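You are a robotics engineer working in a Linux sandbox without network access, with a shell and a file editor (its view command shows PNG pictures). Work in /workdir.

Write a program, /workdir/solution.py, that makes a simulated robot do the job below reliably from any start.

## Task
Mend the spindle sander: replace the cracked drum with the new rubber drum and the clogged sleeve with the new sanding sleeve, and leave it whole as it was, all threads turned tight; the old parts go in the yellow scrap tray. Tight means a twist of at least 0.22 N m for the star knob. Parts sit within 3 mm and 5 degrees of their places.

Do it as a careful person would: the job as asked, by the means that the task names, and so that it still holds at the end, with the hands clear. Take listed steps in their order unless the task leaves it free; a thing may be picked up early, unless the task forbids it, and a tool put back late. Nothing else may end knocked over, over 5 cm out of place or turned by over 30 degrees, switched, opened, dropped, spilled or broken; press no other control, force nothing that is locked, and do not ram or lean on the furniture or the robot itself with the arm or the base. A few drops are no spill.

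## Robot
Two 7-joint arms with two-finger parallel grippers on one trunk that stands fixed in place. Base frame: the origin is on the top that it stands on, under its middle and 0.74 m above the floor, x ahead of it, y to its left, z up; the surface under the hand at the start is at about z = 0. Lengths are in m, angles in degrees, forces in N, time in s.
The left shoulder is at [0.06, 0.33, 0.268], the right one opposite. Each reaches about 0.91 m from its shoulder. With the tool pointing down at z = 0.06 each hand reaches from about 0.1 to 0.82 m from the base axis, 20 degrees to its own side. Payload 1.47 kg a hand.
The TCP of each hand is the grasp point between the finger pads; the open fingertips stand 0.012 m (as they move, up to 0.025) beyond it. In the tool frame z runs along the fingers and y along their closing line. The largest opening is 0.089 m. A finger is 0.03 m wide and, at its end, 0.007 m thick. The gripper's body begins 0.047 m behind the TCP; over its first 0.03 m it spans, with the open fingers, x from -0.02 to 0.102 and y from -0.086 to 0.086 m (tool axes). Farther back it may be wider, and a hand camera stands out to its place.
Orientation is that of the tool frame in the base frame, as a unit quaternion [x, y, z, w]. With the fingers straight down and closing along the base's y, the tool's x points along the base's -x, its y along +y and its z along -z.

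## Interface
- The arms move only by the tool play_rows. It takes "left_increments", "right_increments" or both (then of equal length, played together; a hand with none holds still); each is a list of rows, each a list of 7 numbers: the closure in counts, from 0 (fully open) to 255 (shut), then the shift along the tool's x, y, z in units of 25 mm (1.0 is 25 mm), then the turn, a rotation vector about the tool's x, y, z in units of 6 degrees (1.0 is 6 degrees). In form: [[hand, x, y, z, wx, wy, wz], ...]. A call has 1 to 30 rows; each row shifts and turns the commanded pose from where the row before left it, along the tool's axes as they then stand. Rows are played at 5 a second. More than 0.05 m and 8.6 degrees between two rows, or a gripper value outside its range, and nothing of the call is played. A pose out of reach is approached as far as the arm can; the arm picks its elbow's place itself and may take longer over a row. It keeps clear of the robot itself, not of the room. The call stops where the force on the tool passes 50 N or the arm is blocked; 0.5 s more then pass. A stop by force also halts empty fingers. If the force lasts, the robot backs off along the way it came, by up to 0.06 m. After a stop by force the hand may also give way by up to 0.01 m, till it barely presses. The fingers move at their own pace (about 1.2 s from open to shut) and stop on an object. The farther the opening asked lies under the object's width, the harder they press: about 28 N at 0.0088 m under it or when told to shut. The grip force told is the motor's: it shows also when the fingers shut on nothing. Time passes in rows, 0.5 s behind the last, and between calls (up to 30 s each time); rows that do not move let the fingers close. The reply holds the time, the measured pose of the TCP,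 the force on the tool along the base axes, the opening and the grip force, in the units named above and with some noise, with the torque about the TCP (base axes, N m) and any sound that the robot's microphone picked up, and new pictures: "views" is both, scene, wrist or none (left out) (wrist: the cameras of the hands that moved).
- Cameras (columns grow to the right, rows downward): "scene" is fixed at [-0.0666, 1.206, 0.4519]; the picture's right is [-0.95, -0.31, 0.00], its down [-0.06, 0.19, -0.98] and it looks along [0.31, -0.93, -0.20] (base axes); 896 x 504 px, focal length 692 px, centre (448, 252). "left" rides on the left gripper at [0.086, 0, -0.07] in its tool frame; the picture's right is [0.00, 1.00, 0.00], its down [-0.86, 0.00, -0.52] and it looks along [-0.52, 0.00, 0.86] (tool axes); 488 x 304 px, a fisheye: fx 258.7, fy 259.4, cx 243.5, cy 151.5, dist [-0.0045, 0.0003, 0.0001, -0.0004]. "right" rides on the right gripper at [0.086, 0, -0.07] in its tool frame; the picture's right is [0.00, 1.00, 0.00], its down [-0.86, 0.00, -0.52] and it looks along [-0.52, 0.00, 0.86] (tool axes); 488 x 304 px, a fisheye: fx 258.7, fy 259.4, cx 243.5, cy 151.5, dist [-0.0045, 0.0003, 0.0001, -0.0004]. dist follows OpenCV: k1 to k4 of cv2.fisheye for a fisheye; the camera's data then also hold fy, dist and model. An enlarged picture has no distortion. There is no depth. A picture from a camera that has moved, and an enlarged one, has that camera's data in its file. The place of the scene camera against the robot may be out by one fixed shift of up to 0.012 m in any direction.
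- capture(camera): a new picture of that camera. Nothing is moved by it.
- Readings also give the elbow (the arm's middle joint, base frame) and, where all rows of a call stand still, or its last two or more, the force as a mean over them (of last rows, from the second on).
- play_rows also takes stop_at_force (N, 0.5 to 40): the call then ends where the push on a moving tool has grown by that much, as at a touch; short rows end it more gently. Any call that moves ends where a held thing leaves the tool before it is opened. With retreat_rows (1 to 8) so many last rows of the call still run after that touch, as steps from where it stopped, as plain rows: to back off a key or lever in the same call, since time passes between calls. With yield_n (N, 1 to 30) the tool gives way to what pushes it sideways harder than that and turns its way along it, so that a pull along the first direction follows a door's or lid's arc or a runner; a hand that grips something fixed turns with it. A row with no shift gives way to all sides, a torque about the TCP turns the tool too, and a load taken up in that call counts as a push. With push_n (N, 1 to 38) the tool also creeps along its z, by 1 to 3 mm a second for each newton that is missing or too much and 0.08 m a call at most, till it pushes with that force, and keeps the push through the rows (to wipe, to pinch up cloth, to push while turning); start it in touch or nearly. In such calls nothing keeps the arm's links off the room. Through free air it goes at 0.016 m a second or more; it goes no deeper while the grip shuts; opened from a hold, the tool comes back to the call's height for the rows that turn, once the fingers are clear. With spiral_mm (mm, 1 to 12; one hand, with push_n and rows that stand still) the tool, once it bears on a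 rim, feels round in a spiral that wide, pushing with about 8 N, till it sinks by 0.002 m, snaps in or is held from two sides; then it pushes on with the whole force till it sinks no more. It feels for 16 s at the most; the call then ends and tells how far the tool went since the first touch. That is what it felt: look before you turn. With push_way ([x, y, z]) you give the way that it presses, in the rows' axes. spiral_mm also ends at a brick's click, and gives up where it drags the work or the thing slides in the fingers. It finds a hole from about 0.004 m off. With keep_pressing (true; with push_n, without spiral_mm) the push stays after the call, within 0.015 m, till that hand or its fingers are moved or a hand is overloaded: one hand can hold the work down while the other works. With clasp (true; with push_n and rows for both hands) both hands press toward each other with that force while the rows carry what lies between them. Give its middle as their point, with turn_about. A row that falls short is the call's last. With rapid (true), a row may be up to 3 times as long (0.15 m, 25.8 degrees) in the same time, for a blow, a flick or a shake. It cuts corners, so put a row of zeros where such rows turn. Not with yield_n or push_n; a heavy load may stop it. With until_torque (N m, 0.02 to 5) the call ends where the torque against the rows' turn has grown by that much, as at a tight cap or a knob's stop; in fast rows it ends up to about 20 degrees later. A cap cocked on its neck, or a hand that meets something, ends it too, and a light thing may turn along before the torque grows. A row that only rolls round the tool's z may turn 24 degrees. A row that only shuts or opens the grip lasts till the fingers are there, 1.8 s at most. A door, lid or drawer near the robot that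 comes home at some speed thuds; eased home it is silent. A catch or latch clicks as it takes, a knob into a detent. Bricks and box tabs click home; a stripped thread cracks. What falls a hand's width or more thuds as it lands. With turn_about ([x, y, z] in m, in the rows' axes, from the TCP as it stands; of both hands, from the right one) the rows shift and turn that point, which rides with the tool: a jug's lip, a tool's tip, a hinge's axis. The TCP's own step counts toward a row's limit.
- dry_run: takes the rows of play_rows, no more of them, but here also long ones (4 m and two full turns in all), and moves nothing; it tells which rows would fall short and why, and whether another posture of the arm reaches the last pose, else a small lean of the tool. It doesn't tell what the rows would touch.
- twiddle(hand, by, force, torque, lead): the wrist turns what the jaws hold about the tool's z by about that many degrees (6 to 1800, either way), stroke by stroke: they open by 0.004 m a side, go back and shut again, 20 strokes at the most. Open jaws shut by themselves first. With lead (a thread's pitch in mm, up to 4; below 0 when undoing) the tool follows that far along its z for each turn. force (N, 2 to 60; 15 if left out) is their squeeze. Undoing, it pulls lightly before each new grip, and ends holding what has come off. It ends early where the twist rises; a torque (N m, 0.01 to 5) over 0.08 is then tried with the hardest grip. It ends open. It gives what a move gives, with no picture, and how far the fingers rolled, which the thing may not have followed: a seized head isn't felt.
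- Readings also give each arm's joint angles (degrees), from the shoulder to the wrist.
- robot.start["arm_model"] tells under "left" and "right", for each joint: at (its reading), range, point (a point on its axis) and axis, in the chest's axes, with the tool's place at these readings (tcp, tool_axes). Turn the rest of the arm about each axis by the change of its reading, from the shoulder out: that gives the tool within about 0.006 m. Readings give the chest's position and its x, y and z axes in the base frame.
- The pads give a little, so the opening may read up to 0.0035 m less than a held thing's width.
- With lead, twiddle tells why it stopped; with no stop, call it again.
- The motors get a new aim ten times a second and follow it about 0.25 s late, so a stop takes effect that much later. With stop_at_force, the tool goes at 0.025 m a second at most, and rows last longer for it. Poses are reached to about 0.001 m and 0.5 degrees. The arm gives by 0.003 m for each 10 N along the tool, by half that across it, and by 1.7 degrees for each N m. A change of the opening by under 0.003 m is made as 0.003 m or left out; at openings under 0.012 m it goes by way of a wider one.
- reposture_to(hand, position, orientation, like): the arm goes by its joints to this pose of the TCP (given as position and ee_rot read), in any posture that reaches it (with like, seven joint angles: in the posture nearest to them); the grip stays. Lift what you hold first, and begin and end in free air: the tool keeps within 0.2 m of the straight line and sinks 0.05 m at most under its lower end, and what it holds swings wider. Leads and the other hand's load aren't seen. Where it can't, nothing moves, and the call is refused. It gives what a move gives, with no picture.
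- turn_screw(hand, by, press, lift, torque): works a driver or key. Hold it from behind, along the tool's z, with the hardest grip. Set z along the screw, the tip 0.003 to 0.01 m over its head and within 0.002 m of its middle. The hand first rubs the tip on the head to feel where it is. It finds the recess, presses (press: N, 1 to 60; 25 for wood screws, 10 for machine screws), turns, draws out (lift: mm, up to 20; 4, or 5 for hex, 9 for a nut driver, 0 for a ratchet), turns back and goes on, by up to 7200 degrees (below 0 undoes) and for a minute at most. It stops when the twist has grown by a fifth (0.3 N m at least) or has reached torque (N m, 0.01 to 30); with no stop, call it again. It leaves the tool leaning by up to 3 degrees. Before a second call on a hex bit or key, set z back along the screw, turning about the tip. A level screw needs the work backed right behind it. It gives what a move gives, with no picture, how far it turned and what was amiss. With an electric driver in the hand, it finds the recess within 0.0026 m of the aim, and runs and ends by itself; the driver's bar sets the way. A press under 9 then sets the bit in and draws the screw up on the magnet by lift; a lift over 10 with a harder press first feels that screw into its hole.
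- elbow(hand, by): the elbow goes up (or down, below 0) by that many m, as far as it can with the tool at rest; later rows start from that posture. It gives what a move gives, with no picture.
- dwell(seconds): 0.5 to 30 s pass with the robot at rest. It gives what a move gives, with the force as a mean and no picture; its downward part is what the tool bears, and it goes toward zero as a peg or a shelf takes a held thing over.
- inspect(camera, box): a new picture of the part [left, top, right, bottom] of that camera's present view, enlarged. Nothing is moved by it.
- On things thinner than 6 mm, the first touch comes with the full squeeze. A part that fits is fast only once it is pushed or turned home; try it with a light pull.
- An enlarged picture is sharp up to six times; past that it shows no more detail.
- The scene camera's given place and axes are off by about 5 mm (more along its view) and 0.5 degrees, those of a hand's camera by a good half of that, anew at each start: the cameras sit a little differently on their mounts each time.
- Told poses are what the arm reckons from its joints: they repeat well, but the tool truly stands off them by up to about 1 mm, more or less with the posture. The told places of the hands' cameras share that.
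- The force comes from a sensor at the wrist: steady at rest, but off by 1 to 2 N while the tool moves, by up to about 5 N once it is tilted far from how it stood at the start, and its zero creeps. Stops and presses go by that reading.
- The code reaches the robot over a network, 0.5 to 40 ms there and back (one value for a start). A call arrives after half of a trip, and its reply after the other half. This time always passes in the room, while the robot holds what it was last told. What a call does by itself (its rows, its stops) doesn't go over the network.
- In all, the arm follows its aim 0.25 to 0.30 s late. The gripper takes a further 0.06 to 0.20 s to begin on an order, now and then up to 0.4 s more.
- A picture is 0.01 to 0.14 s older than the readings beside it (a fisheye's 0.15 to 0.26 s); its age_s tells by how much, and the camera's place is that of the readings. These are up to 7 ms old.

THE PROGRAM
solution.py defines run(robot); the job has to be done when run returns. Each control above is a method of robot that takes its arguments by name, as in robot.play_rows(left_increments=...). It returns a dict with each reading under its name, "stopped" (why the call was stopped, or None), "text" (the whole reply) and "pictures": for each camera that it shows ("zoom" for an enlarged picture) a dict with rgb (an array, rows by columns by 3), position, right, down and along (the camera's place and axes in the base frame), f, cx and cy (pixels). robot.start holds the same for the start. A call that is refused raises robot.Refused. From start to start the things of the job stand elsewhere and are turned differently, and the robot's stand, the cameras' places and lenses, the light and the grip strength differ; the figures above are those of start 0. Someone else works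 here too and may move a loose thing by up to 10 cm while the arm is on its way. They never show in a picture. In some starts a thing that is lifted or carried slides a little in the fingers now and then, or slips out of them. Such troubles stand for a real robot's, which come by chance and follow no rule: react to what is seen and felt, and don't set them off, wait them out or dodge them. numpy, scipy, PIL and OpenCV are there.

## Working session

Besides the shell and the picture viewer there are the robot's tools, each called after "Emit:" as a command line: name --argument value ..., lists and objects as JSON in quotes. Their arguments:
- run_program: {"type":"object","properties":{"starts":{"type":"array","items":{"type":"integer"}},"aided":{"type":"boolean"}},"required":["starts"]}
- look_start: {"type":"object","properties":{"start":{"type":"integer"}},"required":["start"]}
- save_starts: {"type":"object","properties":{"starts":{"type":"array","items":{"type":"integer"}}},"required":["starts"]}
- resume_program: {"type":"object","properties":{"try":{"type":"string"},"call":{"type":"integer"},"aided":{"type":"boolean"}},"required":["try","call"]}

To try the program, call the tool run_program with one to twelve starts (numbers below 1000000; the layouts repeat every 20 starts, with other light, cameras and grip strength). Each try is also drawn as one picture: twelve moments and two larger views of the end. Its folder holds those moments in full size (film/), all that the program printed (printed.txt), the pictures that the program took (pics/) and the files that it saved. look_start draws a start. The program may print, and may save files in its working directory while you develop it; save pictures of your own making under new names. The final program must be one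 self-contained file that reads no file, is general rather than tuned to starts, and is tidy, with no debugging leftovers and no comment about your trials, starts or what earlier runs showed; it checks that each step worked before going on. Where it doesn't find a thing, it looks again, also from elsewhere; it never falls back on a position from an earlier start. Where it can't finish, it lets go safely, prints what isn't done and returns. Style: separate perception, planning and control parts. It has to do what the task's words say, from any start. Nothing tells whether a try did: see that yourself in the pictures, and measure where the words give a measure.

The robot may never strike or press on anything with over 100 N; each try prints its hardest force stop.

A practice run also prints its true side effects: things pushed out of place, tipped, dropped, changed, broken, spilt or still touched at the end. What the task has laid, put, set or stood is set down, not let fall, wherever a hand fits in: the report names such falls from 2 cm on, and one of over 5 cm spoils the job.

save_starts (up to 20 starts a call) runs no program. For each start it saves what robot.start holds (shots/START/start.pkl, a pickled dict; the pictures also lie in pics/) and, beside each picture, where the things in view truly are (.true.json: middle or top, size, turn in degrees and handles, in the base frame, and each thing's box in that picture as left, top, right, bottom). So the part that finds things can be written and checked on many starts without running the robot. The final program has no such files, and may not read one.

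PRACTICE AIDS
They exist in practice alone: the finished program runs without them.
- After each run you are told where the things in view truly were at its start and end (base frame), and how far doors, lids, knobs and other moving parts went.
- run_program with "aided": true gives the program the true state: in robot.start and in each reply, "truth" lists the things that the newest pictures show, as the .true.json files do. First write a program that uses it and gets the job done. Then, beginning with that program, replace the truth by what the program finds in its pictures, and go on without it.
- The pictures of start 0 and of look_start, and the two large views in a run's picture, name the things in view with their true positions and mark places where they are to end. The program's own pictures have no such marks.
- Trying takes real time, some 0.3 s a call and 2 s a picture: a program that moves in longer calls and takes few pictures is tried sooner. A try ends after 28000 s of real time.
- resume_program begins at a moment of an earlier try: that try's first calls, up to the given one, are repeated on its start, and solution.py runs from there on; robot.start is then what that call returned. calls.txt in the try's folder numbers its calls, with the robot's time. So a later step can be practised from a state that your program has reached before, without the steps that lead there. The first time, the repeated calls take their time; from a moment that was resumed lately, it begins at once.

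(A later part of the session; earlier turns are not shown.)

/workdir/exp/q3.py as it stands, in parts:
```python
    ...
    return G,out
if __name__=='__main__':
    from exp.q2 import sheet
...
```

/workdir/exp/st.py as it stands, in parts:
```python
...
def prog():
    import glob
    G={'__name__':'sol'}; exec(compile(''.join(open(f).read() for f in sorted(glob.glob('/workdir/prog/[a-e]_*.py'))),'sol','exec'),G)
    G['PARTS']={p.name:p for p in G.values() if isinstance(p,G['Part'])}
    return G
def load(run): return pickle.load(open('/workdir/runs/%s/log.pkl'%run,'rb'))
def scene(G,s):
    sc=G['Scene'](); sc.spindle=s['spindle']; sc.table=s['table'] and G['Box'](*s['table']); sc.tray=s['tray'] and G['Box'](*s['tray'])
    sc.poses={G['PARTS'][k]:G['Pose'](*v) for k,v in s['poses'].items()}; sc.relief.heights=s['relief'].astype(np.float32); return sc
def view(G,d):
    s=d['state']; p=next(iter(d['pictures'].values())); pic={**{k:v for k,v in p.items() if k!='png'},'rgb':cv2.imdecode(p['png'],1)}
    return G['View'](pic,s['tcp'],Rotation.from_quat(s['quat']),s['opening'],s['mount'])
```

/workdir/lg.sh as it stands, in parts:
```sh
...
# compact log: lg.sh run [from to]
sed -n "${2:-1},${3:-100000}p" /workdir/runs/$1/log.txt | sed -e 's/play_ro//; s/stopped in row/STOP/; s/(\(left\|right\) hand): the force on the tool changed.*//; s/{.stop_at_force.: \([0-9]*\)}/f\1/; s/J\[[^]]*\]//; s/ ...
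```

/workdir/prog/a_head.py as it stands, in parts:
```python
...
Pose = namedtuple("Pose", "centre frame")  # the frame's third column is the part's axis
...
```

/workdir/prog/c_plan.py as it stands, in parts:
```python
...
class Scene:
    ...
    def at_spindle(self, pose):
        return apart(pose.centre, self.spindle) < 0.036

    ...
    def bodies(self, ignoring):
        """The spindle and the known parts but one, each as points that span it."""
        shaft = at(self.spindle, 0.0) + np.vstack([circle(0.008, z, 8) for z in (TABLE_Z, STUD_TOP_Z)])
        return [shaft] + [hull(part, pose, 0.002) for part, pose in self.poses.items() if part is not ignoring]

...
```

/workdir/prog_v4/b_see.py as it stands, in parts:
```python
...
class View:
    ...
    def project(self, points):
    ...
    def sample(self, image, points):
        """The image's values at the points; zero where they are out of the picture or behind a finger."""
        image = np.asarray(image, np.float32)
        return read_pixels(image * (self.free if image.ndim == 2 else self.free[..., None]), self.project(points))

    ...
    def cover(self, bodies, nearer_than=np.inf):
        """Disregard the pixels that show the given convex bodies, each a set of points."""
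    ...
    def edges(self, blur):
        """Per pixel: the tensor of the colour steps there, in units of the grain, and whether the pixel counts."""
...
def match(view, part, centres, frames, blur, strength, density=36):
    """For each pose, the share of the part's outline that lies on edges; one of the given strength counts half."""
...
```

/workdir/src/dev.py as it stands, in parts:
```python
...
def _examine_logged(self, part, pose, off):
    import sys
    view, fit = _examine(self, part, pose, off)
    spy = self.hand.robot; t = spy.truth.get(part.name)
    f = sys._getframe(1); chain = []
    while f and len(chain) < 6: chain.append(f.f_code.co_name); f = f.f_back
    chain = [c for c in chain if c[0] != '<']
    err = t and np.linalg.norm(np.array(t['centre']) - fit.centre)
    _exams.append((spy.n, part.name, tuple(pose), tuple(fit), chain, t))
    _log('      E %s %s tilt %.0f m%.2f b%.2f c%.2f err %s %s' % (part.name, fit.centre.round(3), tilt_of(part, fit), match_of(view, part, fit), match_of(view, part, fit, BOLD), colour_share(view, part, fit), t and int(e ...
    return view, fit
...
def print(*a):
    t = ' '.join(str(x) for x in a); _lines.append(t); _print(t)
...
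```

Emit:
run_program --starts '[110,111,112,113,114,115,116,117]' --aided true

```text
start 110: the program ran to its end; ended at 2136 s after 1319 calls; force stops 0; side effects: ss old sleeve was dropped, not set down; picture: runs/029_start110/film.png
truly, at the start (base frame, m): new rubber drum middle [0.363, 0.388, 0.03], turned -111.0 degrees; new sanding sleeve middle [0.275, 0.362, 0.03], turned -60.0 degrees; clamp washer middle [0.215, 0.13, 0.17], turned -90.0 degrees; star knob middle [0.215, 0.13, 0.189], turned -90.0 degrees; clogged sleeve middle [0.215, 0.13, 0.134], turned -90.0 degrees; yellow scrap tray top [0.22, -0.125, 0.004], turned -90.0 degrees; spindle sander middle [0.22, 0.13, 0.093], turned -90.0 degrees; leaflet middle [0.505, -0.103, 0.133], turned -91.0 degrees; yellow scrap tray middle [0.22, -0.125, 0.018], turned -90.0 degrees
truly, at the end (base frame, m): new rubber drum middle [0.363, 0.388, 0.03], turned -111.0 degrees; new sanding sleeve middle [0.275, 0.362, 0.03], turned -60.0 degrees; clamp washer middle [0.155, 0.047, 0.106], turned -50.0 degrees; star knob middle [0.255, 0.043, 0.113], turned -118.0 degrees; cracked drum middle [0.215, 0.13, 0.134], turned -90.0 degrees; clogged sleeve middle [0.364, -0.006, 0.021], turned 176.0 degrees; yellow scrap tray top [0.22, -0.125, 0.004], turned -90.0 degrees; spindle sander middle [0.22, 0.13, 0.093], turned -90.0 degrees; yellow scrap tray middle [0.22, -0.125, 0.018], turned -90.0 degrees; leaflet middle [0.505, -0.103, 0.133], turned -91.0 degrees
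INJECT [('clogged sleeve', 0, [0.39]), ('cracked drum', 0, [0.67])]
Trying again: INJECTED drop of clogged sleeve
Backing out: the clogged sleeve has left the fingers
Trying again: no hand can get at the clogged sleeve
Trying again: the clogged sleeve is not where it was expected
Trying again: the clogged sleeve is not where it was expected
Trying again: no hand can get at the clogged sleeve
Trying again: the clogged sleeve is not where it was expected
Trying again: the clogged sleeve is not where it was expected
Trying again: the clogged sleeve has been moved
Trying again: the clogged sleeve is not where it was expected
Trying again: the clogged sleeve is not where it was expected
Trying again: no hand can get at the clogged sleeve
Trying again: the clogged sleeve is not where it was expected
Trying again: the clogged sleeve is not where it was expected
Trying again: the clogged sleeve is not where it was expected
Giving up: 14 attempts were not enough
Not done: put the clogged sleeve in the tray; put the cracked drum in the tray
END 2

start 111: the program ran to its end; ended at 328 s after 228 calls; force stops 0; side effects: ss old sleeve was dropped, not set down; ss old drum was dropped, not set down; picture: runs/029_start111/film.png
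truly, at the start (base frame, m): new rubber drum middle [0.409, 0.237, 0.03], turned 74.0 degrees; new sanding sleeve middle [0.318, 0.188, 0.03], turned -17.0 degrees; clamp washer middle [0.265, -0.02, 0.17], turned -90.0 degrees; star knob middle [0.265, -0.02, 0.189], turned -90.0 degrees; clogged sleeve middle [0.265, -0.02, 0.134], turned -90.0 degrees; yellow scrap tray top [0.27, -0.275, 0.004], turned -90.0 degrees; spindle sander middle [0.27, -0.02, 0.093], turned -90.0 degrees; leaflet middle [0.535, -0.293, 0.133], turned -82.0 degrees; yellow scrap tray middle [0.27, -0.275, 0.018], turned -90.0 degrees
truly, at the end (base frame, m): new rubber drum middle [0.409, 0.237, 0.03], turned 74.0 degrees; new sanding sleeve middle [0.318, 0.188, 0.03], turned -17.0 degrees; star knob middle [0.324, -0.112, 0.113], turned -20.0 degrees; cracked drum middle [0.244, -0.223, 0.023], turned 104.0 degrees; clogged sleeve middle [0.253, -0.271, 0.025], turned -76.0 degrees; yellow scrap tray top [0.264, -0.272, 0.004], turned -89.0 degrees; yellow scrap tray middle [0.264, -0.272, 0.018], turned -89.0 degrees; spindle sander middle [0.27, -0.02, 0.093], turned -90.0 degrees; leaflet middle [0.535, -0.293, 0.133], turned -82.0 degrees
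INJECT [('clogged sleeve', 0, [0.36]), ('cracked drum', 0, [0.5])]
Trying again: INJECTED drop of clogged sleeve
Backing out: the clogged sleeve has left the fingers
Trying again: INJECTED drop of cracked drum
Backing out: the cracked drum has left the fingers
END 0

start 112: the program ran to its end; ended at 506 s after 349 calls; force stops 0; side effects: ss old drum was dropped, not set down; picture: runs/029_start112/film.png
truly, at the start (base frame, m): new rubber drum middle [0.166, 0.243, 0.03], turned -37.0 degrees; new sanding sleeve middle [0.276, 0.211, 0.03], turned -132.0 degrees; clamp washer middle [0.265, 0.03, 0.17], turned -90.0 degrees; star knob middle [0.265, 0.03, 0.189], turned -90.0 degrees; clogged sleeve middle [0.265, 0.03, 0.134], turned -90.0 degrees; yellow scrap tray top [0.27, -0.225, 0.004], turned -90.0 degrees; leaflet middle [0.568, -0.195, 0.133], turned -93.0 degrees; spindle sander middle [0.27, 0.03, 0.093], turned -90.0 degrees
truly, at the end (base frame, m): new rubber drum middle [0.166, 0.243, 0.03], turned -37.0 degrees; new sanding sleeve middle [0.276, 0.211, 0.03], turned -132.0 degrees; clamp washer middle [0.305, 0.088, 0.106], turned -91.0 degrees; star knob middle [0.286, -0.056, 0.113], turned -10.0 degrees; cracked drum middle [0.239, -0.2, 0.023], turned 56.0 degrees; clogged sleeve middle [0.291, -0.254, 0.034], turned 3.0 degrees; yellow scrap tray top [0.269, -0.224, 0.004], turned -90.0 degrees; yellow scrap tray middle [0.269, -0.224, 0.018], turned -90.0 degrees; spindle sander middle [0.27, 0.03, 0.093], turned -90.0 degrees; leaflet middle [0.568, -0.195, 0.133], turned -93.0 degrees
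INJECT [('cracked drum', 0, [0.68]), ('clogged sleeve', 0, [0.3])]
Trying again: INJECTED drop of clogged sleeve
Backing out: the clogged sleeve has left the fingers
Trying again: INJECTED drop of cracked drum
Backing out: the cracked drum has left the fingers
END 0

start 113: the program ran to its end; ended at 451 s after 322 calls; force stops 0; side effects: ss scrap is still touched; ss old sleeve was dropped, not set down; picture: runs/029_start113/film.png
truly, at the start (base frame, m): new rubber drum middle [0.163, 0.256, 0.03], turned 164.0 degrees; new sanding sleeve middle [0.384, 0.287, 0.03], turned -140.0 degrees; clamp washer middle [0.215, -0.02, 0.17], turned -90.0 degrees; star knob middle [0.215, -0.02, 0.189], turned -90.0 degrees; clogged sleeve middle [0.215, -0.02, 0.134], turned -90.0 degrees; yellow scrap tray top [0.22, -0.275, 0.004], turned -90.0 degrees; leaflet middle [0.501, -0.226, 0.133], turned -89.0 degrees; spindle sander middle [0.22, -0.02, 0.093], turned -90.0 degrees
truly, at the end (base frame, m): new rubber drum middle [0.163, 0.256, 0.03], turned 164.0 degrees; new sanding sleeve middle [0.384, 0.287, 0.03], turned -140.0 degrees; clamp washer middle [0.236, -0.106, 0.106], turned -101.0 degrees; star knob middle [0.259, 0.037, 0.113], turned 2.0 degrees; cracked drum middle [0.254, -0.296, 0.034], turned -62.0 degrees; clogged sleeve middle [0.256, -0.22, 0.034], turned -126.0 degrees; yellow scrap tray top [0.213, -0.275, 0.004], turned -89.0 degrees; yellow scrap tray middle [0.213, -0.275, 0.018], turned -89.0 degrees; leaflet middle [0.501, -0.226, 0.133], turned -89.0 degrees; spindle sander middle [0.22, -0.02, 0.093], turned -90.0 degrees
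INJECT [('clogged sleeve', 0, [0.74]), ('cracked drum', 0, [0.51])]
Trying again: INJECTED drop of clogged sleeve
Backing out: the clogged sleeve has left the fingers
Trying again: INJECTED drop of cracked drum
Backing out: the cracked drum has left the fingers
END 0

start 114: the program ran to its end; ended at 550 s after 386 calls; force stops 0; side effects: ss old sleeve was dropped, not set down; picture: runs/029_start114/film.png
truly, at the start (base frame, m): new rubber drum middle [0.199, 0.302, 0.03], turned 83.0 degrees; new sanding sleeve middle [0.3, 0.279, 0.03], turned -62.0 degrees; clamp washer middle [0.165, 0.08, 0.17], turned -90.0 degrees; star knob middle [0.165, 0.08, 0.189], turned -90.0 degrees; clogged sleeve middle [0.165, 0.08, 0.134], turned -90.0 degrees; yellow scrap tray top [0.17, -0.175, 0.004], turned -90.0 degrees; leaflet middle [0.449, -0.121, 0.133], turned -82.0 degrees
truly, at the end (base frame, m): new rubber drum middle [0.199, 0.302, 0.03], turned 83.0 degrees; new sanding sleeve middle [0.3, 0.279, 0.03], turned -62.0 degrees; clamp washer middle [0.109, -0.004, 0.106], turned -55.0 degrees; star knob middle [0.213, -0.006, 0.113], turned 10.0 degrees; cracked drum middle [0.144, -0.122, 0.034], turned -7.0 degrees; clogged sleeve middle [0.214, -0.176, 0.025], turned -166.0 degrees; yellow scrap tray top [0.17, -0.179, 0.004], turned -91.0 degrees; yellow scrap tray middle [0.17, -0.179, 0.018], turned -91.0 degrees; spindle sander middle [0.17, 0.08, 0.093], turned -90.0 degrees; leaflet middle [0.449, -0.121, 0.133], turned -82.0 degrees
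INJECT [('cracked drum', 0, [0.32]), ('clogged sleeve', 0, [0.5])]
Trying again: INJECTED drop of clogged sleeve
Backing out: the clogged sleeve has left the fingers
Trying again: INJECTED drop of cracked drum
Backing out: the cracked drum has left the fingers
END 0

start 115: the program ran to its end; ended at 590 s after 436 calls; force stops 0; side effects: none; picture: runs/029_start115/film.png
truly, at the start (base frame, m): new rubber drum middle [0.414, 0.19, 0.03], turned -108.0 degrees; new sanding sleeve middle [0.329, 0.228, 0.03], turned -12.0 degrees; clamp washer middle [0.265, -0.07, 0.17], turned -90.0 degrees; star knob middle [0.265, -0.07, 0.189], turned -90.0 degrees; clogged sleeve middle [0.265, -0.07, 0.134], turned -90.0 degrees; yellow scrap tray top [0.27, -0.325, 0.004], turned -90.0 degrees; spindle sander middle [0.27, -0.07, 0.093], turned -90.0 degrees; leaflet middle [0.583, -0.209, 0.133], turned -79.0 degrees; yellow scrap tray middle [0.27, -0.325, 0.018], turned -90.0 degrees
truly, at the end (base frame, m): new rubber drum middle [0.414, 0.19, 0.03], turned -108.0 degrees; new sanding sleeve middle [0.329, 0.228, 0.03], turned -12.0 degrees; clamp washer middle [0.265, -0.155, 0.106], turned -104.0 degrees; star knob middle [0.307, -0.012, 0.113], turned -8.0 degrees; cracked drum middle [0.295, -0.295, 0.034], turned 24.0 degrees; clogged sleeve middle [0.291, -0.383, 0.034], turned -86.0 degrees; yellow scrap tray top [0.27, -0.335, 0.004], turned -91.0 degrees; yellow scrap tray middle [0.27, -0.335, 0.018], turned -91.0 degrees; spindle sander middle [0.27, -0.07, 0.093], turned -90.0 degrees; leaflet middle [0.583, -0.209, 0.133], turned -79.0 degrees
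INJECT [('cracked drum', 0, [0.39]), ('clogged sleeve', 0, [0.3])]
Trying again: INJECTED drop of clogged sleeve
Backing out: the clogged sleeve has left the fingers
Trying again: INJECTED drop of cracked drum
Backing out: the cracked drum has left the fingers
Trying again: the cracked drum has been moved
END 0

start 116: the program ran to its end; ended at 1139 s after 776 calls; force stops 0; side effects: ss old sleeve was dropped, not set down; ss old drum was dropped, not set down; picture: runs/029_start116/film.png
truly, at the start (base frame, m): new rubber drum middle [0.383, 0.266, 0.03], turned -147.0 degrees; new sanding sleeve middle [0.286, 0.301, 0.03], turned -19.0 degrees; clamp washer middle [0.215, 0.08, 0.17], turned -90.0 degrees; star knob middle [0.215, 0.08, 0.189], turned -90.0 degrees; clogged sleeve middle [0.215, 0.08, 0.134], turned -90.0 degrees; yellow scrap tray top [0.22, -0.175, 0.004], turned -90.0 degrees
truly, at the end (base frame, m): new rubber drum middle [0.383, 0.266, 0.03], turned -147.0 degrees; new sanding sleeve middle [0.286, 0.301, 0.03], turned -19.0 degrees; clamp washer middle [0.157, -0.005, 0.106], turned -56.0 degrees; star knob middle [0.258, -0.007, 0.113], turned -1.0 degrees; cracked drum middle [0.168, -0.108, 0.038], turned -138.0 degrees; clogged sleeve middle [0.252, -0.145, 0.034], turned -121.0 degrees; yellow scrap tray top [0.22, -0.175, 0.004], turned -90.0 degrees; spindle sander middle [0.22, 0.08, 0.093], turned -90.0 degrees; yellow scrap tray middle [0.22, -0.175, 0.018], turned -90.0 degrees; leaflet middle [0.479, -0.154, 0.133], turned -96.0 degrees
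INJECT [('clogged sleeve', 0, [0.72]), ('cracked drum', 0, [0.55])]
Trying again: INJECTED drop of clogged sleeve
Backing out: the clogged sleeve has left the fingers
Trying again: INJECTED drop of cracked drum
Backing out: the cracked drum has left the fingers
Trying again: the cracked drum is not where it was expected
Trying again: the cracked drum is not where it was expected
Trying again: the cracked drum is not where it was expected
Trying again: the cracked drum is not where it was expected
Trying again: the cracked drum is not where it was expected
Trying again: the fingers did not get down round the cracked drum (stopped in row 13 (right hand): the force on the tool changed by as much as was asked; the commanded pose now lies on the row's line, as far along as the tool got)
Trying again: the cracked drum is not where it was expected
Trying again: the cracked drum is not where it was expected
Trying again: the cracked drum is not where it was expected
Trying again: the cracked drum is not where it was expected
Trying again: the cracked drum is not where it was expected
Trying again: the fingers did not close on the cracked drum
Trying again: the cracked drum is not where it was expected
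Giving up: 14 attempts were not enough
Not done: put the cracked drum in the tray
END 1

start 117: the program ran to its end; ended at 698 s after 481 calls; force stops 0; side effects: ss old drum was dropped, not set down; ss old sleeve was dropped, not set down; picture: runs/029_start117/film.png
truly, at the start (base frame, m): new rubber drum middle [0.166, 0.236, 0.03], turned 98.0 degrees; new sanding sleeve middle [0.304, 0.265, 0.03], turned -27.0 degrees; clamp washer middle [0.215, 0.03, 0.17], turned -90.0 degrees; star knob middle [0.215, 0.03, 0.189], turned -90.0 degrees; clogged sleeve middle [0.215, 0.03, 0.134], turned -90.0 degrees; yellow scrap tray top [0.22, -0.225, 0.004], turned -90.0 degrees; leaflet middle [0.453, -0.298, 0.133], turned -89.0 degrees
truly, at the end (base frame, m): new rubber drum middle [0.166, 0.236, 0.03], turned 98.0 degrees; new sanding sleeve middle [0.304, 0.265, 0.03], turned -27.0 degrees; clamp washer middle [0.257, 0.087, 0.106], turned -92.0 degrees; star knob middle [0.238, -0.054, 0.113], turned -4.0 degrees; cracked drum middle [0.336, -0.232, 0.018], turned 25.0 degrees; clogged sleeve middle [0.177, -0.219, 0.025], turned 38.0 degrees; yellow scrap tray top [0.23, -0.23, 0.004], turned -64.0 degrees; yellow scrap tray middle [0.23, -0.23, 0.018], turned -64.0 degrees; spindle sander middle [0.22, 0.03, 0.093], turned -90.0 degrees; leaflet middle [0.457, -0.298, 0.133], turned -90.0 degrees
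INJECT [('clogged sleeve', 0, [0.61]), ('cracked drum', 0, [0.37])]
Trying again: INJECTED drop of clogged sleeve
Backing out: the clogged sleeve has left the fingers
Trying again: INJECTED drop of cracked drum
Backing out: the cracked drum has left the fingers
Trying again: the cracked drum is not where it was expected
Trying again: the cracked drum is not where it was expected
Trying again: the cracked drum is not where it was expected
Trying again: the cracked drum is not where it was expected
Trying again: the cracked drum is not where it was expected
Trying again: the cracked drum is not where it was expected
Trying again: the cracked drum is not where it was expected
Trying again: the fingers did not get down round the cracked drum (stopped in row 9 (right hand): the force on the tool changed by as much as was asked; the commanded pose now lies on the row's line, as far along as the tool got)
Trying again: the cracked drum is not where it was expected
Trying again: the cracked drum has left the fingers
END 0
```

```bash
cd /workdir; for s in 110 116 117; do echo == $s; grep " E \(clog\|crack\)\|Trying\|FOUND" runs/029_start$s/log.txt | sed -e 's/clogged sleeve/S/; s/cracked drum/D/; s/  */ /g; s/pick_out\/spot\///; s/confirm\/reach_round\/take\/attempt/CONF/' | cut -c1-110 | awk 'NR>4' | head -42; done
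```

```text
== 110
 E S [ 0.279 -0.051 0.034] tilt 0 m0.39 b0.20 c1.00 err 97 search/search
 E S [ 0.174 -0.007 0.022] tilt 90 m0.62 b0.35 c0.92 err 190 search/search
 E S [ 0.225 -0.006 0.022] tilt 90 m0.56 b0.34 c0.71 err 138 search/search
 E S [ 0.185 -0.007 0.022] tilt 90 m0.63 b0.32 c0.89 err 178 search/search
 E S [ 0.172 -0.007 0.022] tilt 90 m0.55 b0.37 c0.92 err 192 look_closer/search
 E S [ 0.202 -0.006 0.022] tilt 90 m0.53 b0.37 c0.88 err 161 look_closer/search
 E S [ 0.169 -0.007 0.022] tilt 90 m0.52 b0.36 c0.93 err 194 look_closer/search
 E S [ 0.204 -0.011 0.022] tilt 90 m0.48 b0.30 c0.52 err 160 look_closer/search
 E S [ 0.186 -0.011 0.022] tilt 90 m0.47 b0.29 c0.56 err 178 look_closer/search
 E S [ 0.187 -0.011 0.022] tilt 90 m0.47 b0.29 c0.55 err 176 look_closer/search
 E S [ 0.362 -0.006 0.03 ] tilt 0 m0.35 b0.15 c1.00 err 8 search/search
 E S [ 0.364 -0.006 0.022] tilt 90 m0.91 b0.66 c1.00 err 0 search/search
 E S [ 0.372 -0.005 0.022] tilt 90 m0.60 b0.30 c1.00 err 8 search/search
 E S [ 0.369 -0.019 0.022] tilt 90 m0.56 b0.29 c1.00 err 13 search/search
 E S [0.373 0.014 0.03 ] tilt 0 m0.41 b0.15 c1.00 err 23 look_closer/search
 E S [0.37 0.013 0.03 ] tilt 0 m0.46 b0.16 c1.00 err 21 look_closer/search
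 E S [ 0.368 -0.009 0.03 ] tilt 0 m0.38 b0.16 c1.00 err 9 look_closer/search
 E S [ 0.364 -0.006 0.022] tilt 90 m0.84 b0.64 c1.00 err 0 look_closer/search
 E S [0.38 0.016 0.022] tilt 90 m0.56 b0.29 c0.76 err 27 look_closer/search
 E S [0.381 0.016 0.022] tilt 90 m0.54 b0.29 c0.80 err 28 look_closer/search
 FOUND #273 S [ 0.364 -0.006 0.022] tilt 90 true ([0.364, -0.006, 0.021], 90)
Trying again: no hand can get at the S
 E S [ 0.278 -0.05 0.034] tilt 0 m0.38 b0.19 c1.00 err 97 search/search
 E S [ 0.175 -0.007 0.022] tilt 90 m0.61 b0.35 c0.96 err 189 search/search
 E S [ 0.231 -0.006 0.022] tilt 90 m0.54 b0.32 c0.67 err 132 search/search
 E S [ 0.211 -0.008 0.022] tilt 90 m0.56 b0.32 c0.72 err 152 search/search
 E S [ 0.205 -0.006 0.022] tilt 90 m0.52 b0.37 c0.87 err 158 look_closer/search
 E S [ 0.177 -0.006 0.022] tilt 90 m0.54 b0.36 c0.90 err 187 look_closer/search
 E S [ 0.216 -0.006 0.022] tilt 90 m0.53 b0.38 c0.77 err 147 look_closer/search
 E S [0.172 0.016 0.122] tilt 90 m0.47 b0.30 c0.98 err 218 look_closer/search
 E S [ 0.18 -0.005 0.022] tilt 90 m0.69 b0.58 c0.91 err 184 search/search
 E S [ 0.182 -0.005 0.022] tilt 90 m0.70 b0.58 c0.92 err 181 search/search
 E S [ 0.218 -0.006 0.022] tilt 90 m0.51 b0.37 c0.83 err 145 look_closer/search
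 E S [ 0.176 -0.006 0.022] tilt 90 m0.52 b0.36 c0.83 err 187 look_closer/search
 E S [ 0.199 -0.007 0.022] tilt 90 m0.53 b0.36 c0.85 err 165 look_closer/search
 E S [0.15 0.02 0.122] tilt 90 m0.37 b0.22 c0.77 err 238 look_closer/search
 E S [0.173 0.02 0.122] tilt 90 m0.39 b0.27 c0.91 err 217 look_closer/search
 E S [0.295 0.31 0.03 ] tilt 0 m0.57 b0.29 c1.00 err 323 search/search
 E S [0.384 0.006 0.022] tilt 90 m0.50 b0.31 c0.98 err 22 search/search
 E S [0.308 0.39 0.022] tilt 90 m0.37 b0.10 c1.00 err 400 search/search
 E S [0.216 0.131 0.133] tilt 0 m0.43 b0.30 c0.76 err 230 search/search
 E S [0.291 0.283 0.022] tilt 90 m0.38 b0.19 c1.00 err 298 look_closer/search
== 116
Trying again: INJECTED drop of S
 E S [ 0.252 -0.146 0.034] tilt 0 m0.91 b0.63 c1.00 err 0 search/search
 E S [ 0.277 -0.107 0.034] tilt 0 m0.45 b0.22 c1.00 err 46 search/search
 E S [ 0.277 -0.107 0.034] tilt 0 m0.45 b0.22 c1.00 err 46 search/search
 E S [ 0.189 -0.056 0.022] tilt 90 m0.57 b0.42 c0.98 err 110 search/search
 E S [ 0.24 -0.056 0.022] tilt 90 m0.58 b0.41 c1.00 err 91 search/search
 E S [ 0.267 -0.056 0.022] tilt 90 m0.59 b0.43 c1.00 err 92 search/search
 E S [ 0.252 -0.146 0.034] tilt 0 m0.92 b0.62 c0.70 err 0 look_closer/search
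 E S [ 0.278 -0.106 0.034] tilt 0 m0.41 b0.20 c1.00 err 47 look_closer/search
 FOUND #212 S [ 0.252 -0.146 0.034] tilt 0 true ([0.252, -0.146, 0.034], 0)
 E D [0.215 0.08 0.134] tilt 0 m0.81 b0.56 c0.92 err 0 CONF
 E D [0.215 0.08 0.134] tilt 0 m0.76 b0.52 c0.94 err 0 CONF
Trying again: INJECTED drop of D
 E D [ 0.186 -0.105 0.034] tilt 0 m0.35 b0.16 c1.00 err 18 search/search
 E D [ 0.171 -0.108 0.023] tilt 90 m0.45 b0.23 c0.95 err 15 search/search
 E D [ 0.175 -0.114 0.023] tilt 90 m0.44 b0.25 c0.83 err 17 search/search
 E D [0.249 0.054 0.13 ] tilt 0 m0.49 b0.34 c0.33 err 203 search/search
 E D [ 0.296 -0.01 0.119] tilt 90 m0.55 b0.36 c0.77 err 180 search/search
 E D [0.216 0.08 0.2 ] tilt 0 m0.13 b0.07 c0.30 err 252 search/search
 E D [0.232 0.064 0.132] tilt 36 m0.62 b0.45 c0.42 err 206 search/search
 E D [0.238 0.06 0.142] tilt 35 m0.59 b0.41 c0.70 err 210 search/search
 E D [0.243 0.06 0.146] tilt 52 m0.51 b0.37 c0.20 err 212 search/search
 E D [0.217 0.078 0.183] tilt 0 m0.19 b0.07 c0.63 err 240 look_closer/search
 E D [0.222 0.084 0.117] tilt 21 m0.69 b0.51 c0.28 err 214 look_closer/search
 E D [0.226 0.097 0.12 ] tilt 6 m0.59 b0.44 c0.16 err 227 look_closer/search
 E D [0.219 0.056 0.18 ] tilt 85 m0.55 b0.40 c0.37 err 223 look_closer/search
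 E D [0.232 0.065 0.12 ] tilt 6 m0.53 b0.38 c0.77 err 201 look_closer/search
 E D [0.276 0.064 0.119] tilt 90 m0.48 b0.34 c0.61 err 218 look_closer/search
 E D [0.214 0.08 0.21 ] tilt 0 m0.20 b0.10 c0.30 err 258 look_closer/search
 E D [0.23 0.07 0.136] tilt 58 m0.53 b0.37 c0.54 err 212 look_closer/search
 E D [0.222 0.071 0.119] tilt 28 m0.57 b0.43 c0.81 err 204 look_closer/search
 E D [0.222 0.072 0.12 ] tilt 24 m0.62 b0.44 c0.87 err 204 look_closer/search
 FOUND #273 D [0.222 0.072 0.12 ] tilt 24 true ([0.168, -0.108, 0.038], 41)
 E D [0.222 0.082 0.121] tilt 23 m0.44 b0.28 c0.34 err 214 CONF
Trying again: the D is not where it was expected
 E D [ 0.171 -0.111 0.023] tilt 90 m0.51 b0.27 c0.81 err 15 search/search
 E D [0.155 0.159 0.119] tilt 90 m0.57 b0.36 c1.00 err 279 search/search
 E D [0.215 0.08 0.127] tilt 0 m0.27 b0.13 c0.06 err 213 search/search
 E D [0.167 0.16 0.119] tilt 90 m0.44 b0.30 c0.99 err 280 look_closer/search
 E D [0.138 0.156 0.119] tilt 90 m0.49 b0.37 c1.00 err 277 look_closer/search
 E D [0.119 0.128 0.019] tilt 90 m0.40 b0.28 c1.00 err 241 look_closer/search
 E D [0.274 0.16 0.119] tilt 90 m0.57 b0.44 c0.37 err 299 search/search
== 117
 E S [ 0.177 -0.192 0.026] tilt 90 m0.86 b0.65 c0.96 err 0 search/search
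 E S [ 0.177 -0.192 0.026] tilt 90 m0.86 b0.67 c0.95 err 0 search/search
 E S [ 0.204 -0.106 0.022] tilt 90 m0.53 b0.35 c0.90 err 90 search/search
 E S [ 0.177 -0.192 0.026] tilt 90 m0.76 b0.56 c1.00 err 0 look_closer/search
 E S [ 0.168 -0.165 0.026] tilt 90 m0.58 b0.36 c0.50 err 28 look_closer/search
 E S [ 0.177 -0.192 0.026] tilt 90 m0.74 b0.54 c1.00 err 0 look_closer/search
 FOUND #192 S [ 0.177 -0.192 0.026] tilt 90 true ([0.177, -0.192, 0.026], 90)
 E D [0.216 0.03 0.135] tilt 0 m0.77 b0.59 c0.94 err 1 CONF
 E D [0.216 0.03 0.135] tilt 0 m0.77 b0.56 c0.97 err 1 CONF
Trying again: INJECTED drop of D
 E D [ 0.309 -0.196 0.03 ] tilt 0 m0.47 b0.20 c0.98 err 24 search/search
 E D [ 0.317 -0.216 0.019] tilt 90 m0.76 b0.42 c1.00 err 1 search/search
 E D [ 0.173 -0.152 0.023] tilt 90 m0.43 b0.26 c0.32 err 157 search/search
 E D [0.217 0.028 0.132] tilt 0 m0.21 b0.13 c0.80 err 286 search/search
 E D [0.227 0.022 0.122] tilt 31 m0.59 b0.41 c0.83 err 275 search/search
 E D [0.223 0.01 0.132] tilt 41 m0.56 b0.39 c0.82 err 270 search/search
 E D [0.245 0.004 0.135] tilt 29 m0.54 b0.34 c0.88 err 259 search/search
 E D [ 0.319 -0.205 0.03 ] tilt 0 m0.43 b0.17 c1.00 err 16 look_closer/search
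 E D [ 0.318 -0.217 0.019] tilt 90 m0.86 b0.54 c1.00 err 1 look_closer/search
 E D [ 0.318 -0.217 0.019] tilt 90 m0.84 b0.52 c1.00 err 1 look_closer/search
 E D [ 0.332 -0.202 0.019] tilt 90 m0.45 b0.21 c0.78 err 20 look_closer/search
 FOUND #227 D [ 0.318 -0.217 0.019] tilt 90 true ([0.317, -0.216, 0.018], 90)
 E D [ 0.319 -0.197 0.019] tilt 90 m0.53 b0.35 c0.81 err 19 CONF
Trying again: the D is not where it was expected
 E D [ 0.318 -0.216 0.019] tilt 90 m0.87 b0.54 c1.00 err 1 search/search
 E D [ 0.318 -0.217 0.019] tilt 90 m0.88 b0.55 c1.00 err 1 look_closer/search
 E D [ 0.316 -0.211 0.019] tilt 90 m0.61 b0.35 c1.00 err 5 look_closer/search
 E D [ 0.304 -0.209 0.019] tilt 90 m0.44 b0.23 c0.91 err 14 look_closer/search
 FOUND #269 D [ 0.318 -0.217 0.019] tilt 90 true ([0.317, -0.216, 0.018], 90)
 E D [ 0.318 -0.215 0.019] tilt 90 m0.56 b0.38 c0.94 err 1 CONF
 E D [ 0.317 -0.212 0.019] tilt 90 m0.49 b0.29 c0.90 err 3 CONF
Trying again: the D is not where it was expected
 E D [ 0.259 -0.021 0.13 ] tilt 0 m0.48 b0.30 c0.67 err 232 search/search
 E D [ 0.318 -0.217 0.019] tilt 90 m0.88 b0.55 c1.00 err 1 search/search
 E D [ 0.318 -0.217 0.019] tilt 90 m0.89 b0.56 c1.00 err 1 look_closer/search
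 E D [ 0.316 -0.211 0.019] tilt 90 m0.61 b0.36 c1.00 err 5 look_closer/search
 E D [ 0.304 -0.205 0.019] tilt 90 m0.43 b0.23 c0.92 err 17 look_closer/search
 FOUND #290 D [ 0.318 -0.217 0.019] tilt 90 true ([0.317, -0.216, 0.018], 90)
 E D [ 0.319 -0.213 0.019] tilt 90 m0.61 b0.37 c0.95 err 4 CONF
 E D [ 0.319 -0.212 0.019] tilt 90 m0.50 b0.33 c0.89 err 4 CONF
Trying again: the D is not where it was expected
 E D [ 0.259 -0.021 0.13 ] tilt 0 m0.45 b0.30 c0.67 err 232 search/search
```

```bash
cd /workdir; cat > exp/ex1.py <<'P'
from exp.st import *
import glob, re, sys, collections
rows=collections.defaultdict(list)
for f in sorted(sum((glob.glob('runs/%s*/log.txt'%r) for r in sys.argv[1:]),[])):
    for l in open(f):
        m=re.match(r' +E (.*?) \[(.*?)\] tilt (\d+) m([\d.]+) b([\d.]+) c([\d.]+) err (\w+) (.*)',l)
        if m and m[7]!='None':
            err=int(m[7]); kind='conf' if 'confirm' in m[8] else 'close' if 'look_closer' in m[8] else 'far'
            lab='T' if err<=3 else 'F' if err>12 else None
            if lab and float(m[6])>0.4: rows[m[1],kind,lab].append((float(m[4]),float(m[5])))
for k in sorted(rows):
    a=np.array(rows[k]); q=[0,5,25,50] if k[2]=='T' else [50,75,95,100]
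    print('%-20s %-5s %s n%4d'%(*k,len(a)),'m',np.percentile(a[:,0],q).round(2),'b',np.percentile(a[:,1],q).round(2))
P
python3 -m exp.ex1 029
```

```text
clamp washer         conf  T n  24 m [0.7  0.75 0.79 0.82] b [0.45 0.53 0.58 0.6 ]
clogged sleeve       close F n 122 m [0.51 0.54 0.6  0.64] b [0.32 0.37 0.45 0.48]
clogged sleeve       close T n  21 m [0.74 0.76 0.86 0.9 ] b [0.54 0.55 0.62 0.64]
clogged sleeve       conf  F n   5 m [0.48 0.52 0.54 0.54] b [0.29 0.33 0.33 0.33]
clogged sleeve       conf  T n  30 m [0.81 0.84 0.91 0.92] b [0.54 0.58 0.66 0.72]
clogged sleeve       far   F n 234 m [0.54 0.59 0.65 0.74] b [0.35 0.42 0.52 0.62]
clogged sleeve       far   T n  19 m [0.6  0.67 0.88 0.91] b [0.34 0.47 0.64 0.66]
cracked drum         close F n  97 m [0.52 0.57 0.66 0.72] b [0.34 0.41 0.47 0.52]
cracked drum         close T n  28 m [0.55 0.69 0.82 0.88] b [0.26 0.37 0.53 0.55]
cracked drum         conf  F n  11 m [0.58 0.6  0.66 0.67] b [0.39 0.43 0.46 0.48]
cracked drum         conf  T n  45 m [0.49 0.52 0.63 0.75] b [0.27 0.3  0.38 0.53]
cracked drum         far   F n 141 m [0.5  0.6  0.73 0.91] b [0.34 0.41 0.56 0.69]
cracked drum         far   T n  24 m [0.76 0.78 0.84 0.88] b [0.36 0.41 0.52 0.55]
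new rubber drum      close F n   6 m [0.46 0.48 0.5  0.51] b [0.3  0.32 0.34 0.34]
new rubber drum      close T n   3 m [0.86 0.86 0.86 0.86] b [0.62 0.62 0.62 0.62]
new rubber drum      far   F n  21 m [0.46 0.49 0.52 0.54] b [0.25 0.34 0.37 0.38]
new rubber drum      far   T n   7 m [0.66 0.73 0.89 0.91] b [0.42 0.45 0.52 0.7 ]
new sanding sleeve   close F n   3 m [0.32 0.32 0.32 0.32] b [0.14 0.14 0.14 0.14]
new sanding sleeve   close T n   8 m [0.67 0.71 0.91 0.96] b [0.42 0.44 0.65 0.75]
new sanding sleeve   far   F n  17 m [0.56 0.58 0.61 0.63] b [0.37 0.39 0.43 0.45]
new sanding sleeve   far   T n   4 m [0.82 0.82 0.82 0.88] b [0.68 0.68 0.68 0.72]
star knob            conf  T n  24 m [0.75 0.76 0.8  0.82] b [0.51 0.52 0.59 0.6 ]
```

```bash
cd /workdir; cat > exp/ex2.py <<'P'
from exp.st import *
import glob, sys
G=prog(); Pose=G['Pose']
def exams(run):
    L={e[0]:e for e in load(run)}
    E=pickle.load(open('runs/%s/exams.pkl'%run,'rb'))
    for n,name,guess,fit,chain,t in E:
        d=L[n][4]; part=G['PARTS'][name]; v=view(G,d); sc=scene(G,d['state']); guess=Pose(*guess); fit=Pose(*fit)
        if not sc.at_spindle(guess): v.cover(sc.bodies(part), nearer_than=np.linalg.norm(guess.centre-v.eye)+0.02)
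        # truth: the one of the next picture taken
        t2=t
        yield n,part,v,sc,guess,fit,chain,t2
def pointwise(v,part,pose,strength,density=36):
    centres,frames=pose.centre[None],pose.frame[None]
    points, ways, showing = G['outline'](part, np.linalg.solve(frames, (v.eye - centres)[..., None])[..., 0], density)
    turned = frames.transpose(0, 2, 1)
    points = points @ turned + centres[:, None]
    pixels = v.project(points)
    along = v.project(points + 0.1 * ways @ turned) - pixels
    length = np.linalg.norm(along, axis=-1) + 1e-9
    x, y = along[..., 0] / length, along[..., 1] / length
    xx, xy, yy, free = np.moveaxis(G['read_pixels'](v.edges(v.blur), pixels), -1, 0)
    lengthwise = np.maximum(xx * x ** 2 + 2 * xy * x * y + yy * y ** 2, 0)
    step = np.maximum(np.sqrt(np.maximum(xx + yy - lengthwise, 0)) - 2 * np.sqrt(lengthwise), 0)
    return pixels[0],step[0],(length*showing)[0],free[0]
if __name__=='__main__':
    out=[]
    for r in sorted(sum((glob.glob('runs/%s*/exams.pkl'%r) for r in sys.argv[1:]),[])):
        run=r.split('/')[1]
        for n,part,v,sc,guess,fit,chain,t in exams(run):
            if not t: continue
            err=np.linalg.norm(np.array(t['centre'])-fit.centre)*1000
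            m=G['match_of'](v,part,fit)
            if m<0.5 and err>3: continue
            f={}
            f['m']=m; f['b']=G['match_of'](v,part,fit,6.0); f['m2']=G['match_of'](v,part,fit,2.0); f['c']=G['colour_share'](v,part,fit)
            ang=np.arange(8)*np.pi/4
            sh=np.cos(ang)[:,None]*v.axes[0]+np.sin(ang)[:,None]*v.axes[1]
            for s in (0.5,2.0):
                ms=G['match'](v,part,fit.centre+0.002*sh,np.broadcast_to(fit.frame,(8,3,3)),v.blur,s)
                m0=G['match_of'](v,part,fit,s)
                f['pk%g'%s]=m0-ms.max(); f['pm%g'%s]=m0-ms.mean()
            px,st,w,fr=pointwise(v,part,fit,0.5)
            f['vis']=(w*fr).sum()/w.sum()
            for th in (1,2,3): f['s%d'%th]=(w*fr*(st>th)).sum()/max((w*fr).sum(),0.7*w.sum())
            f['mv']=(w*fr*st/(st+0.5)).sum()/max((w*fr).sum(),1e-9)
            out.append((run,n,part.name,'conf' if 'confirm' in chain else 'close' if 'look_closer' in chain else 'far',err,f,fit.centre,G['tilt_of'](part,fit)))
    pickle.dump(out,open('exp/feat.pkl','wb')); print(len(out))
P
time python3 -m exp.ex2 029
cat > exp/ex3.py <<'P'
import pickle, numpy as np, sys
D=pickle.load(open('exp/feat.pkl','rb'))
for kinds in (('far','close'),('conf',)):
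  T=[d for d in D if d[4]<=3 and d[3] in kinds and d[5]['c']>0.4]; F=[d for d in D if d[4]>12 and d[3] in kinds and d[5]['c']>0.4]
  print(kinds,len(T),len(F))
  for k in T[0][5]:
    t=np.array([d[5][k] for d in T]); f=np.array([d[5][k] for d in F])
    print('  %-6s'%k,'T',np.percentile(t,[0,3,10,25,50]).round(2),'F',np.percentile(f,[50,90,97,99,100]).round(2),'auc %.3f'%(t[:,None]>f).mean())
for d in D:
    if d[4]>12 and d[5]['m']>0.71 and d[5]['c']>0.4: print(d[:4],int(d[4]),d[6].round(3),int(d[7]),{k:round(float(v),2) for k,v in d[5].items() if k in ('m','pm0.5','vis')})
P
python3 exp/ex3.py
```

```text
756
('far', 'close') 106 379
  m      T [0.6  0.67 0.77 0.86 0.89] F [0.56 0.66 0.73 0.75 0.91] auc 0.991
  b      T [0.34 0.39 0.47 0.54 0.62] F [0.38 0.51 0.56 0.62 0.69] auc 0.931
  m2     T [0.48 0.56 0.64 0.73 0.78] F [0.48 0.59 0.66 0.69 0.83] auc 0.978
  c      T [0.7  0.78 1.   1.   1.  ] F [0.94 1.   1.   1.   1.  ] auc 0.587
  pk0.5  T [-0.08  0.06  0.2   0.26  0.29] F [0.08 0.19 0.24 0.27 0.45] auc 0.941
  pm0.5  T [0.09 0.21 0.33 0.4  0.42] F [0.19 0.3  0.33 0.41 0.54] auc 0.962
  pk2    T [-0.05  0.06  0.21  0.26  0.32] F [0.09 0.22 0.27 0.28 0.49] auc 0.934
  pm2    T [0.1  0.24 0.35 0.39 0.44] F [0.19 0.31 0.36 0.42 0.56] auc 0.958
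  vis    T [0.64 0.74 1.   1.   1.  ] F [1. 1. 1. 1. 1.] auc 0.151
  s1     T [0.6  0.69 0.81 0.89 0.93] F [0.56 0.67 0.74 0.76 0.92] auc 0.992
  s2     T [0.57 0.65 0.75 0.86 0.91] F [0.52 0.63 0.72 0.75 0.91] auc 0.991
  s3     T [0.49 0.57 0.7  0.82 0.88] F [0.5  0.62 0.72 0.74 0.89] auc 0.977
  mv     T [0.6  0.69 0.78 0.86 0.89] F [0.56 0.68 0.73 0.75 0.91] auc 0.991
('conf',) 120 11
  m      T [0.49 0.57 0.71 0.76 0.82] F [0.58 0.66 0.67 0.67 0.67] auc 0.958
  b      T [0.27 0.34 0.42 0.55 0.6 ] F [0.39 0.45 0.47 0.47 0.48] auc 0.926
  m2     T [0.4  0.48 0.59 0.68 0.73] F [0.5  0.57 0.58 0.58 0.59] auc 0.944
  c      T [0.65 0.91 0.94 1.   1.  ] F [0.75 0.91 0.97 0.99 1.  ] auc 0.900
  pk0.5  T [0.02 0.07 0.2  0.25 0.34] F [0.11 0.18 0.2  0.2  0.21] auc 0.947
  pm0.5  T [0.13 0.17 0.33 0.38 0.46] F [0.2  0.26 0.28 0.29 0.29] auc 0.959
  pk2    T [0.03 0.1  0.22 0.26 0.34] F [0.15 0.21 0.22 0.23 0.23] auc 0.942
  pm2    T [0.16 0.18 0.35 0.39 0.45] F [0.21 0.28 0.3  0.31 0.31] auc 0.954
  vis    T [0.89 1.   1.   1.   1.  ] F [1. 1. 1. 1. 1.] auc 0.273
  s1     T [0.49 0.58 0.74 0.79 0.85] F [0.59 0.66 0.67 0.68 0.68] auc 0.964
  s2     T [0.41 0.54 0.7  0.76 0.81] F [0.56 0.61 0.63 0.64 0.64] auc 0.952
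  s3     T [0.36 0.47 0.63 0.72 0.77] F [0.54 0.6  0.63 0.64 0.64] auc 0.936
  mv     T [0.49 0.57 0.71 0.76 0.82] F [0.58 0.66 0.67 0.67 0.67] auc 0.958
('029_start110', 804, 'clogged sleeve', 'far') 553 [-0.072 -0.347  0.022] 90 {'m': 0.74, 'pm0.5': 0.09, 'vis': 0.73}
('029_start111', 226, 'cracked drum', 'close') 20 [ 0.227 -0.213  0.023] 89 {'m': 0.72, 'pm0.5': 0.27, 'vis': 0.91}
('029_start113', 269, 'cracked drum', 'far') 99 [ 0.214 -0.019  0.135] 0 {'m': 0.84, 'pm0.5': 0.42, 'vis': 0.71}
('029_start113', 270, 'cracked drum', 'far') 98 [ 0.212 -0.019  0.134] 4 {'m': 0.91, 'pm0.5': 0.41, 'vis': 0.76}
('029_start113', 271, 'cracked drum', 'far') 137 [ 0.211 -0.015  0.231] 7 {'m': 0.73, 'pm0.5': 0.48, 'vis': 0.69}
('029_start114', 298, 'cracked drum', 'far') 55 [0.176 0.086 0.124] 23 {'m': 0.73, 'pm0.5': 0.28, 'vis': 1.0}
('029_start114', 299, 'cracked drum', 'far') 54 [0.177 0.086 0.125] 23 {'m': 0.73, 'pm0.5': 0.32, 'vis': 1.0}
('029_start114', 300, 'cracked drum', 'far') 58 [0.173 0.09  0.123] 24 {'m': 0.73, 'pm0.5': 0.31, 'vis': 1.0}
('029_start114', 339, 'cracked drum', 'far') 55 [0.173 0.09  0.124] 24 {'m': 0.74, 'pm0.5': 0.31, 'vis': 1.0}
('029_start114', 341, 'cracked drum', 'far') 51 [0.177 0.086 0.124] 24 {'m': 0.75, 'pm0.5': 0.34, 'vis': 1.0}
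('029_start115', 359, 'cracked drum', 'close') 15 [ 0.306 -0.219  0.019] 89 {'m': 0.71, 'pm0.5': 0.31, 'vis': 1.0}
('029_start116', 316, 'cracked drum', 'far') 209 [0.225 0.073 0.127] 14 {'m': 0.72, 'pm0.5': 0.3, 'vis': 1.0}
('029_start116', 358, 'cracked drum', 'far') 213 [0.225 0.077 0.129] 18 {'m': 0.72, 'pm0.5': 0.3, 'vis': 1.0}
('029_start116', 396, 'cracked drum', 'far') 209 [0.222 0.072 0.129] 18 {'m': 0.72, 'pm0.5': 0.34, 'vis': 1.0}
('029_start116', 397, 'cracked drum', 'far') 213 [0.225 0.077 0.129] 18 {'m': 0.72, 'pm0.5': 0.32, 'vis': 1.0}
('029_start116', 433, 'cracked drum', 'far') 209 [0.222 0.073 0.128] 18 {'m': 0.72, 'pm0.5': 0.32, 'vis': 1.0}
('029_start116', 464, 'cracked drum', 'far') 271 [0.251 0.069 0.227] 6 {'m': 0.8, 'pm0.5': 0.54, 'vis': 1.0}
('029_start116', 465, 'cracked drum', 'far') 216 [0.224 0.079 0.13 ] 15 {'m': 0.73, 'pm0.5': 0.35, 'vis': 1.0}
('029_start116', 500, 'cracked drum', 'far') 211 [0.225 0.074 0.129] 11 {'m': 0.72, 'pm0.5': 0.31, 'vis': 1.0}
('029_start116', 537, 'cracked drum', 'far') 208 [0.222 0.072 0.128] 18 {'m': 0.72, 'pm0.5': 0.32, 'vis': 1.0}
('029_start116', 577, 'cracked drum', 'far') 208 [0.222 0.072 0.129] 18 {'m': 0.72, 'pm0.5': 0.32, 'vis': 1.0}
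('029_start116', 609, 'cracked drum', 'far') 211 [0.223 0.074 0.129] 12 {'m': 0.76, 'pm0.5': 0.33, 'vis': 1.0}
('029_start116', 652, 'cracked drum', 'far') 210 [0.226 0.073 0.127] 15 {'m': 0.74, 'pm0.5': 0.35, 'vis': 1.0}
('029_start116', 694, 'cracked drum', 'far') 213 [0.225 0.077 0.129] 17 {'m': 0.72, 'pm0.5': 0.3, 'vis': 1.0}
('029_start116', 695, 'cracked drum', 'far') 208 [0.222 0.072 0.128] 18 {'m': 0.72, 'pm0.5': 0.29, 'vis': 1.0}
real	0m34.863s
user	0m33.053s
sys	0m1.553s
```

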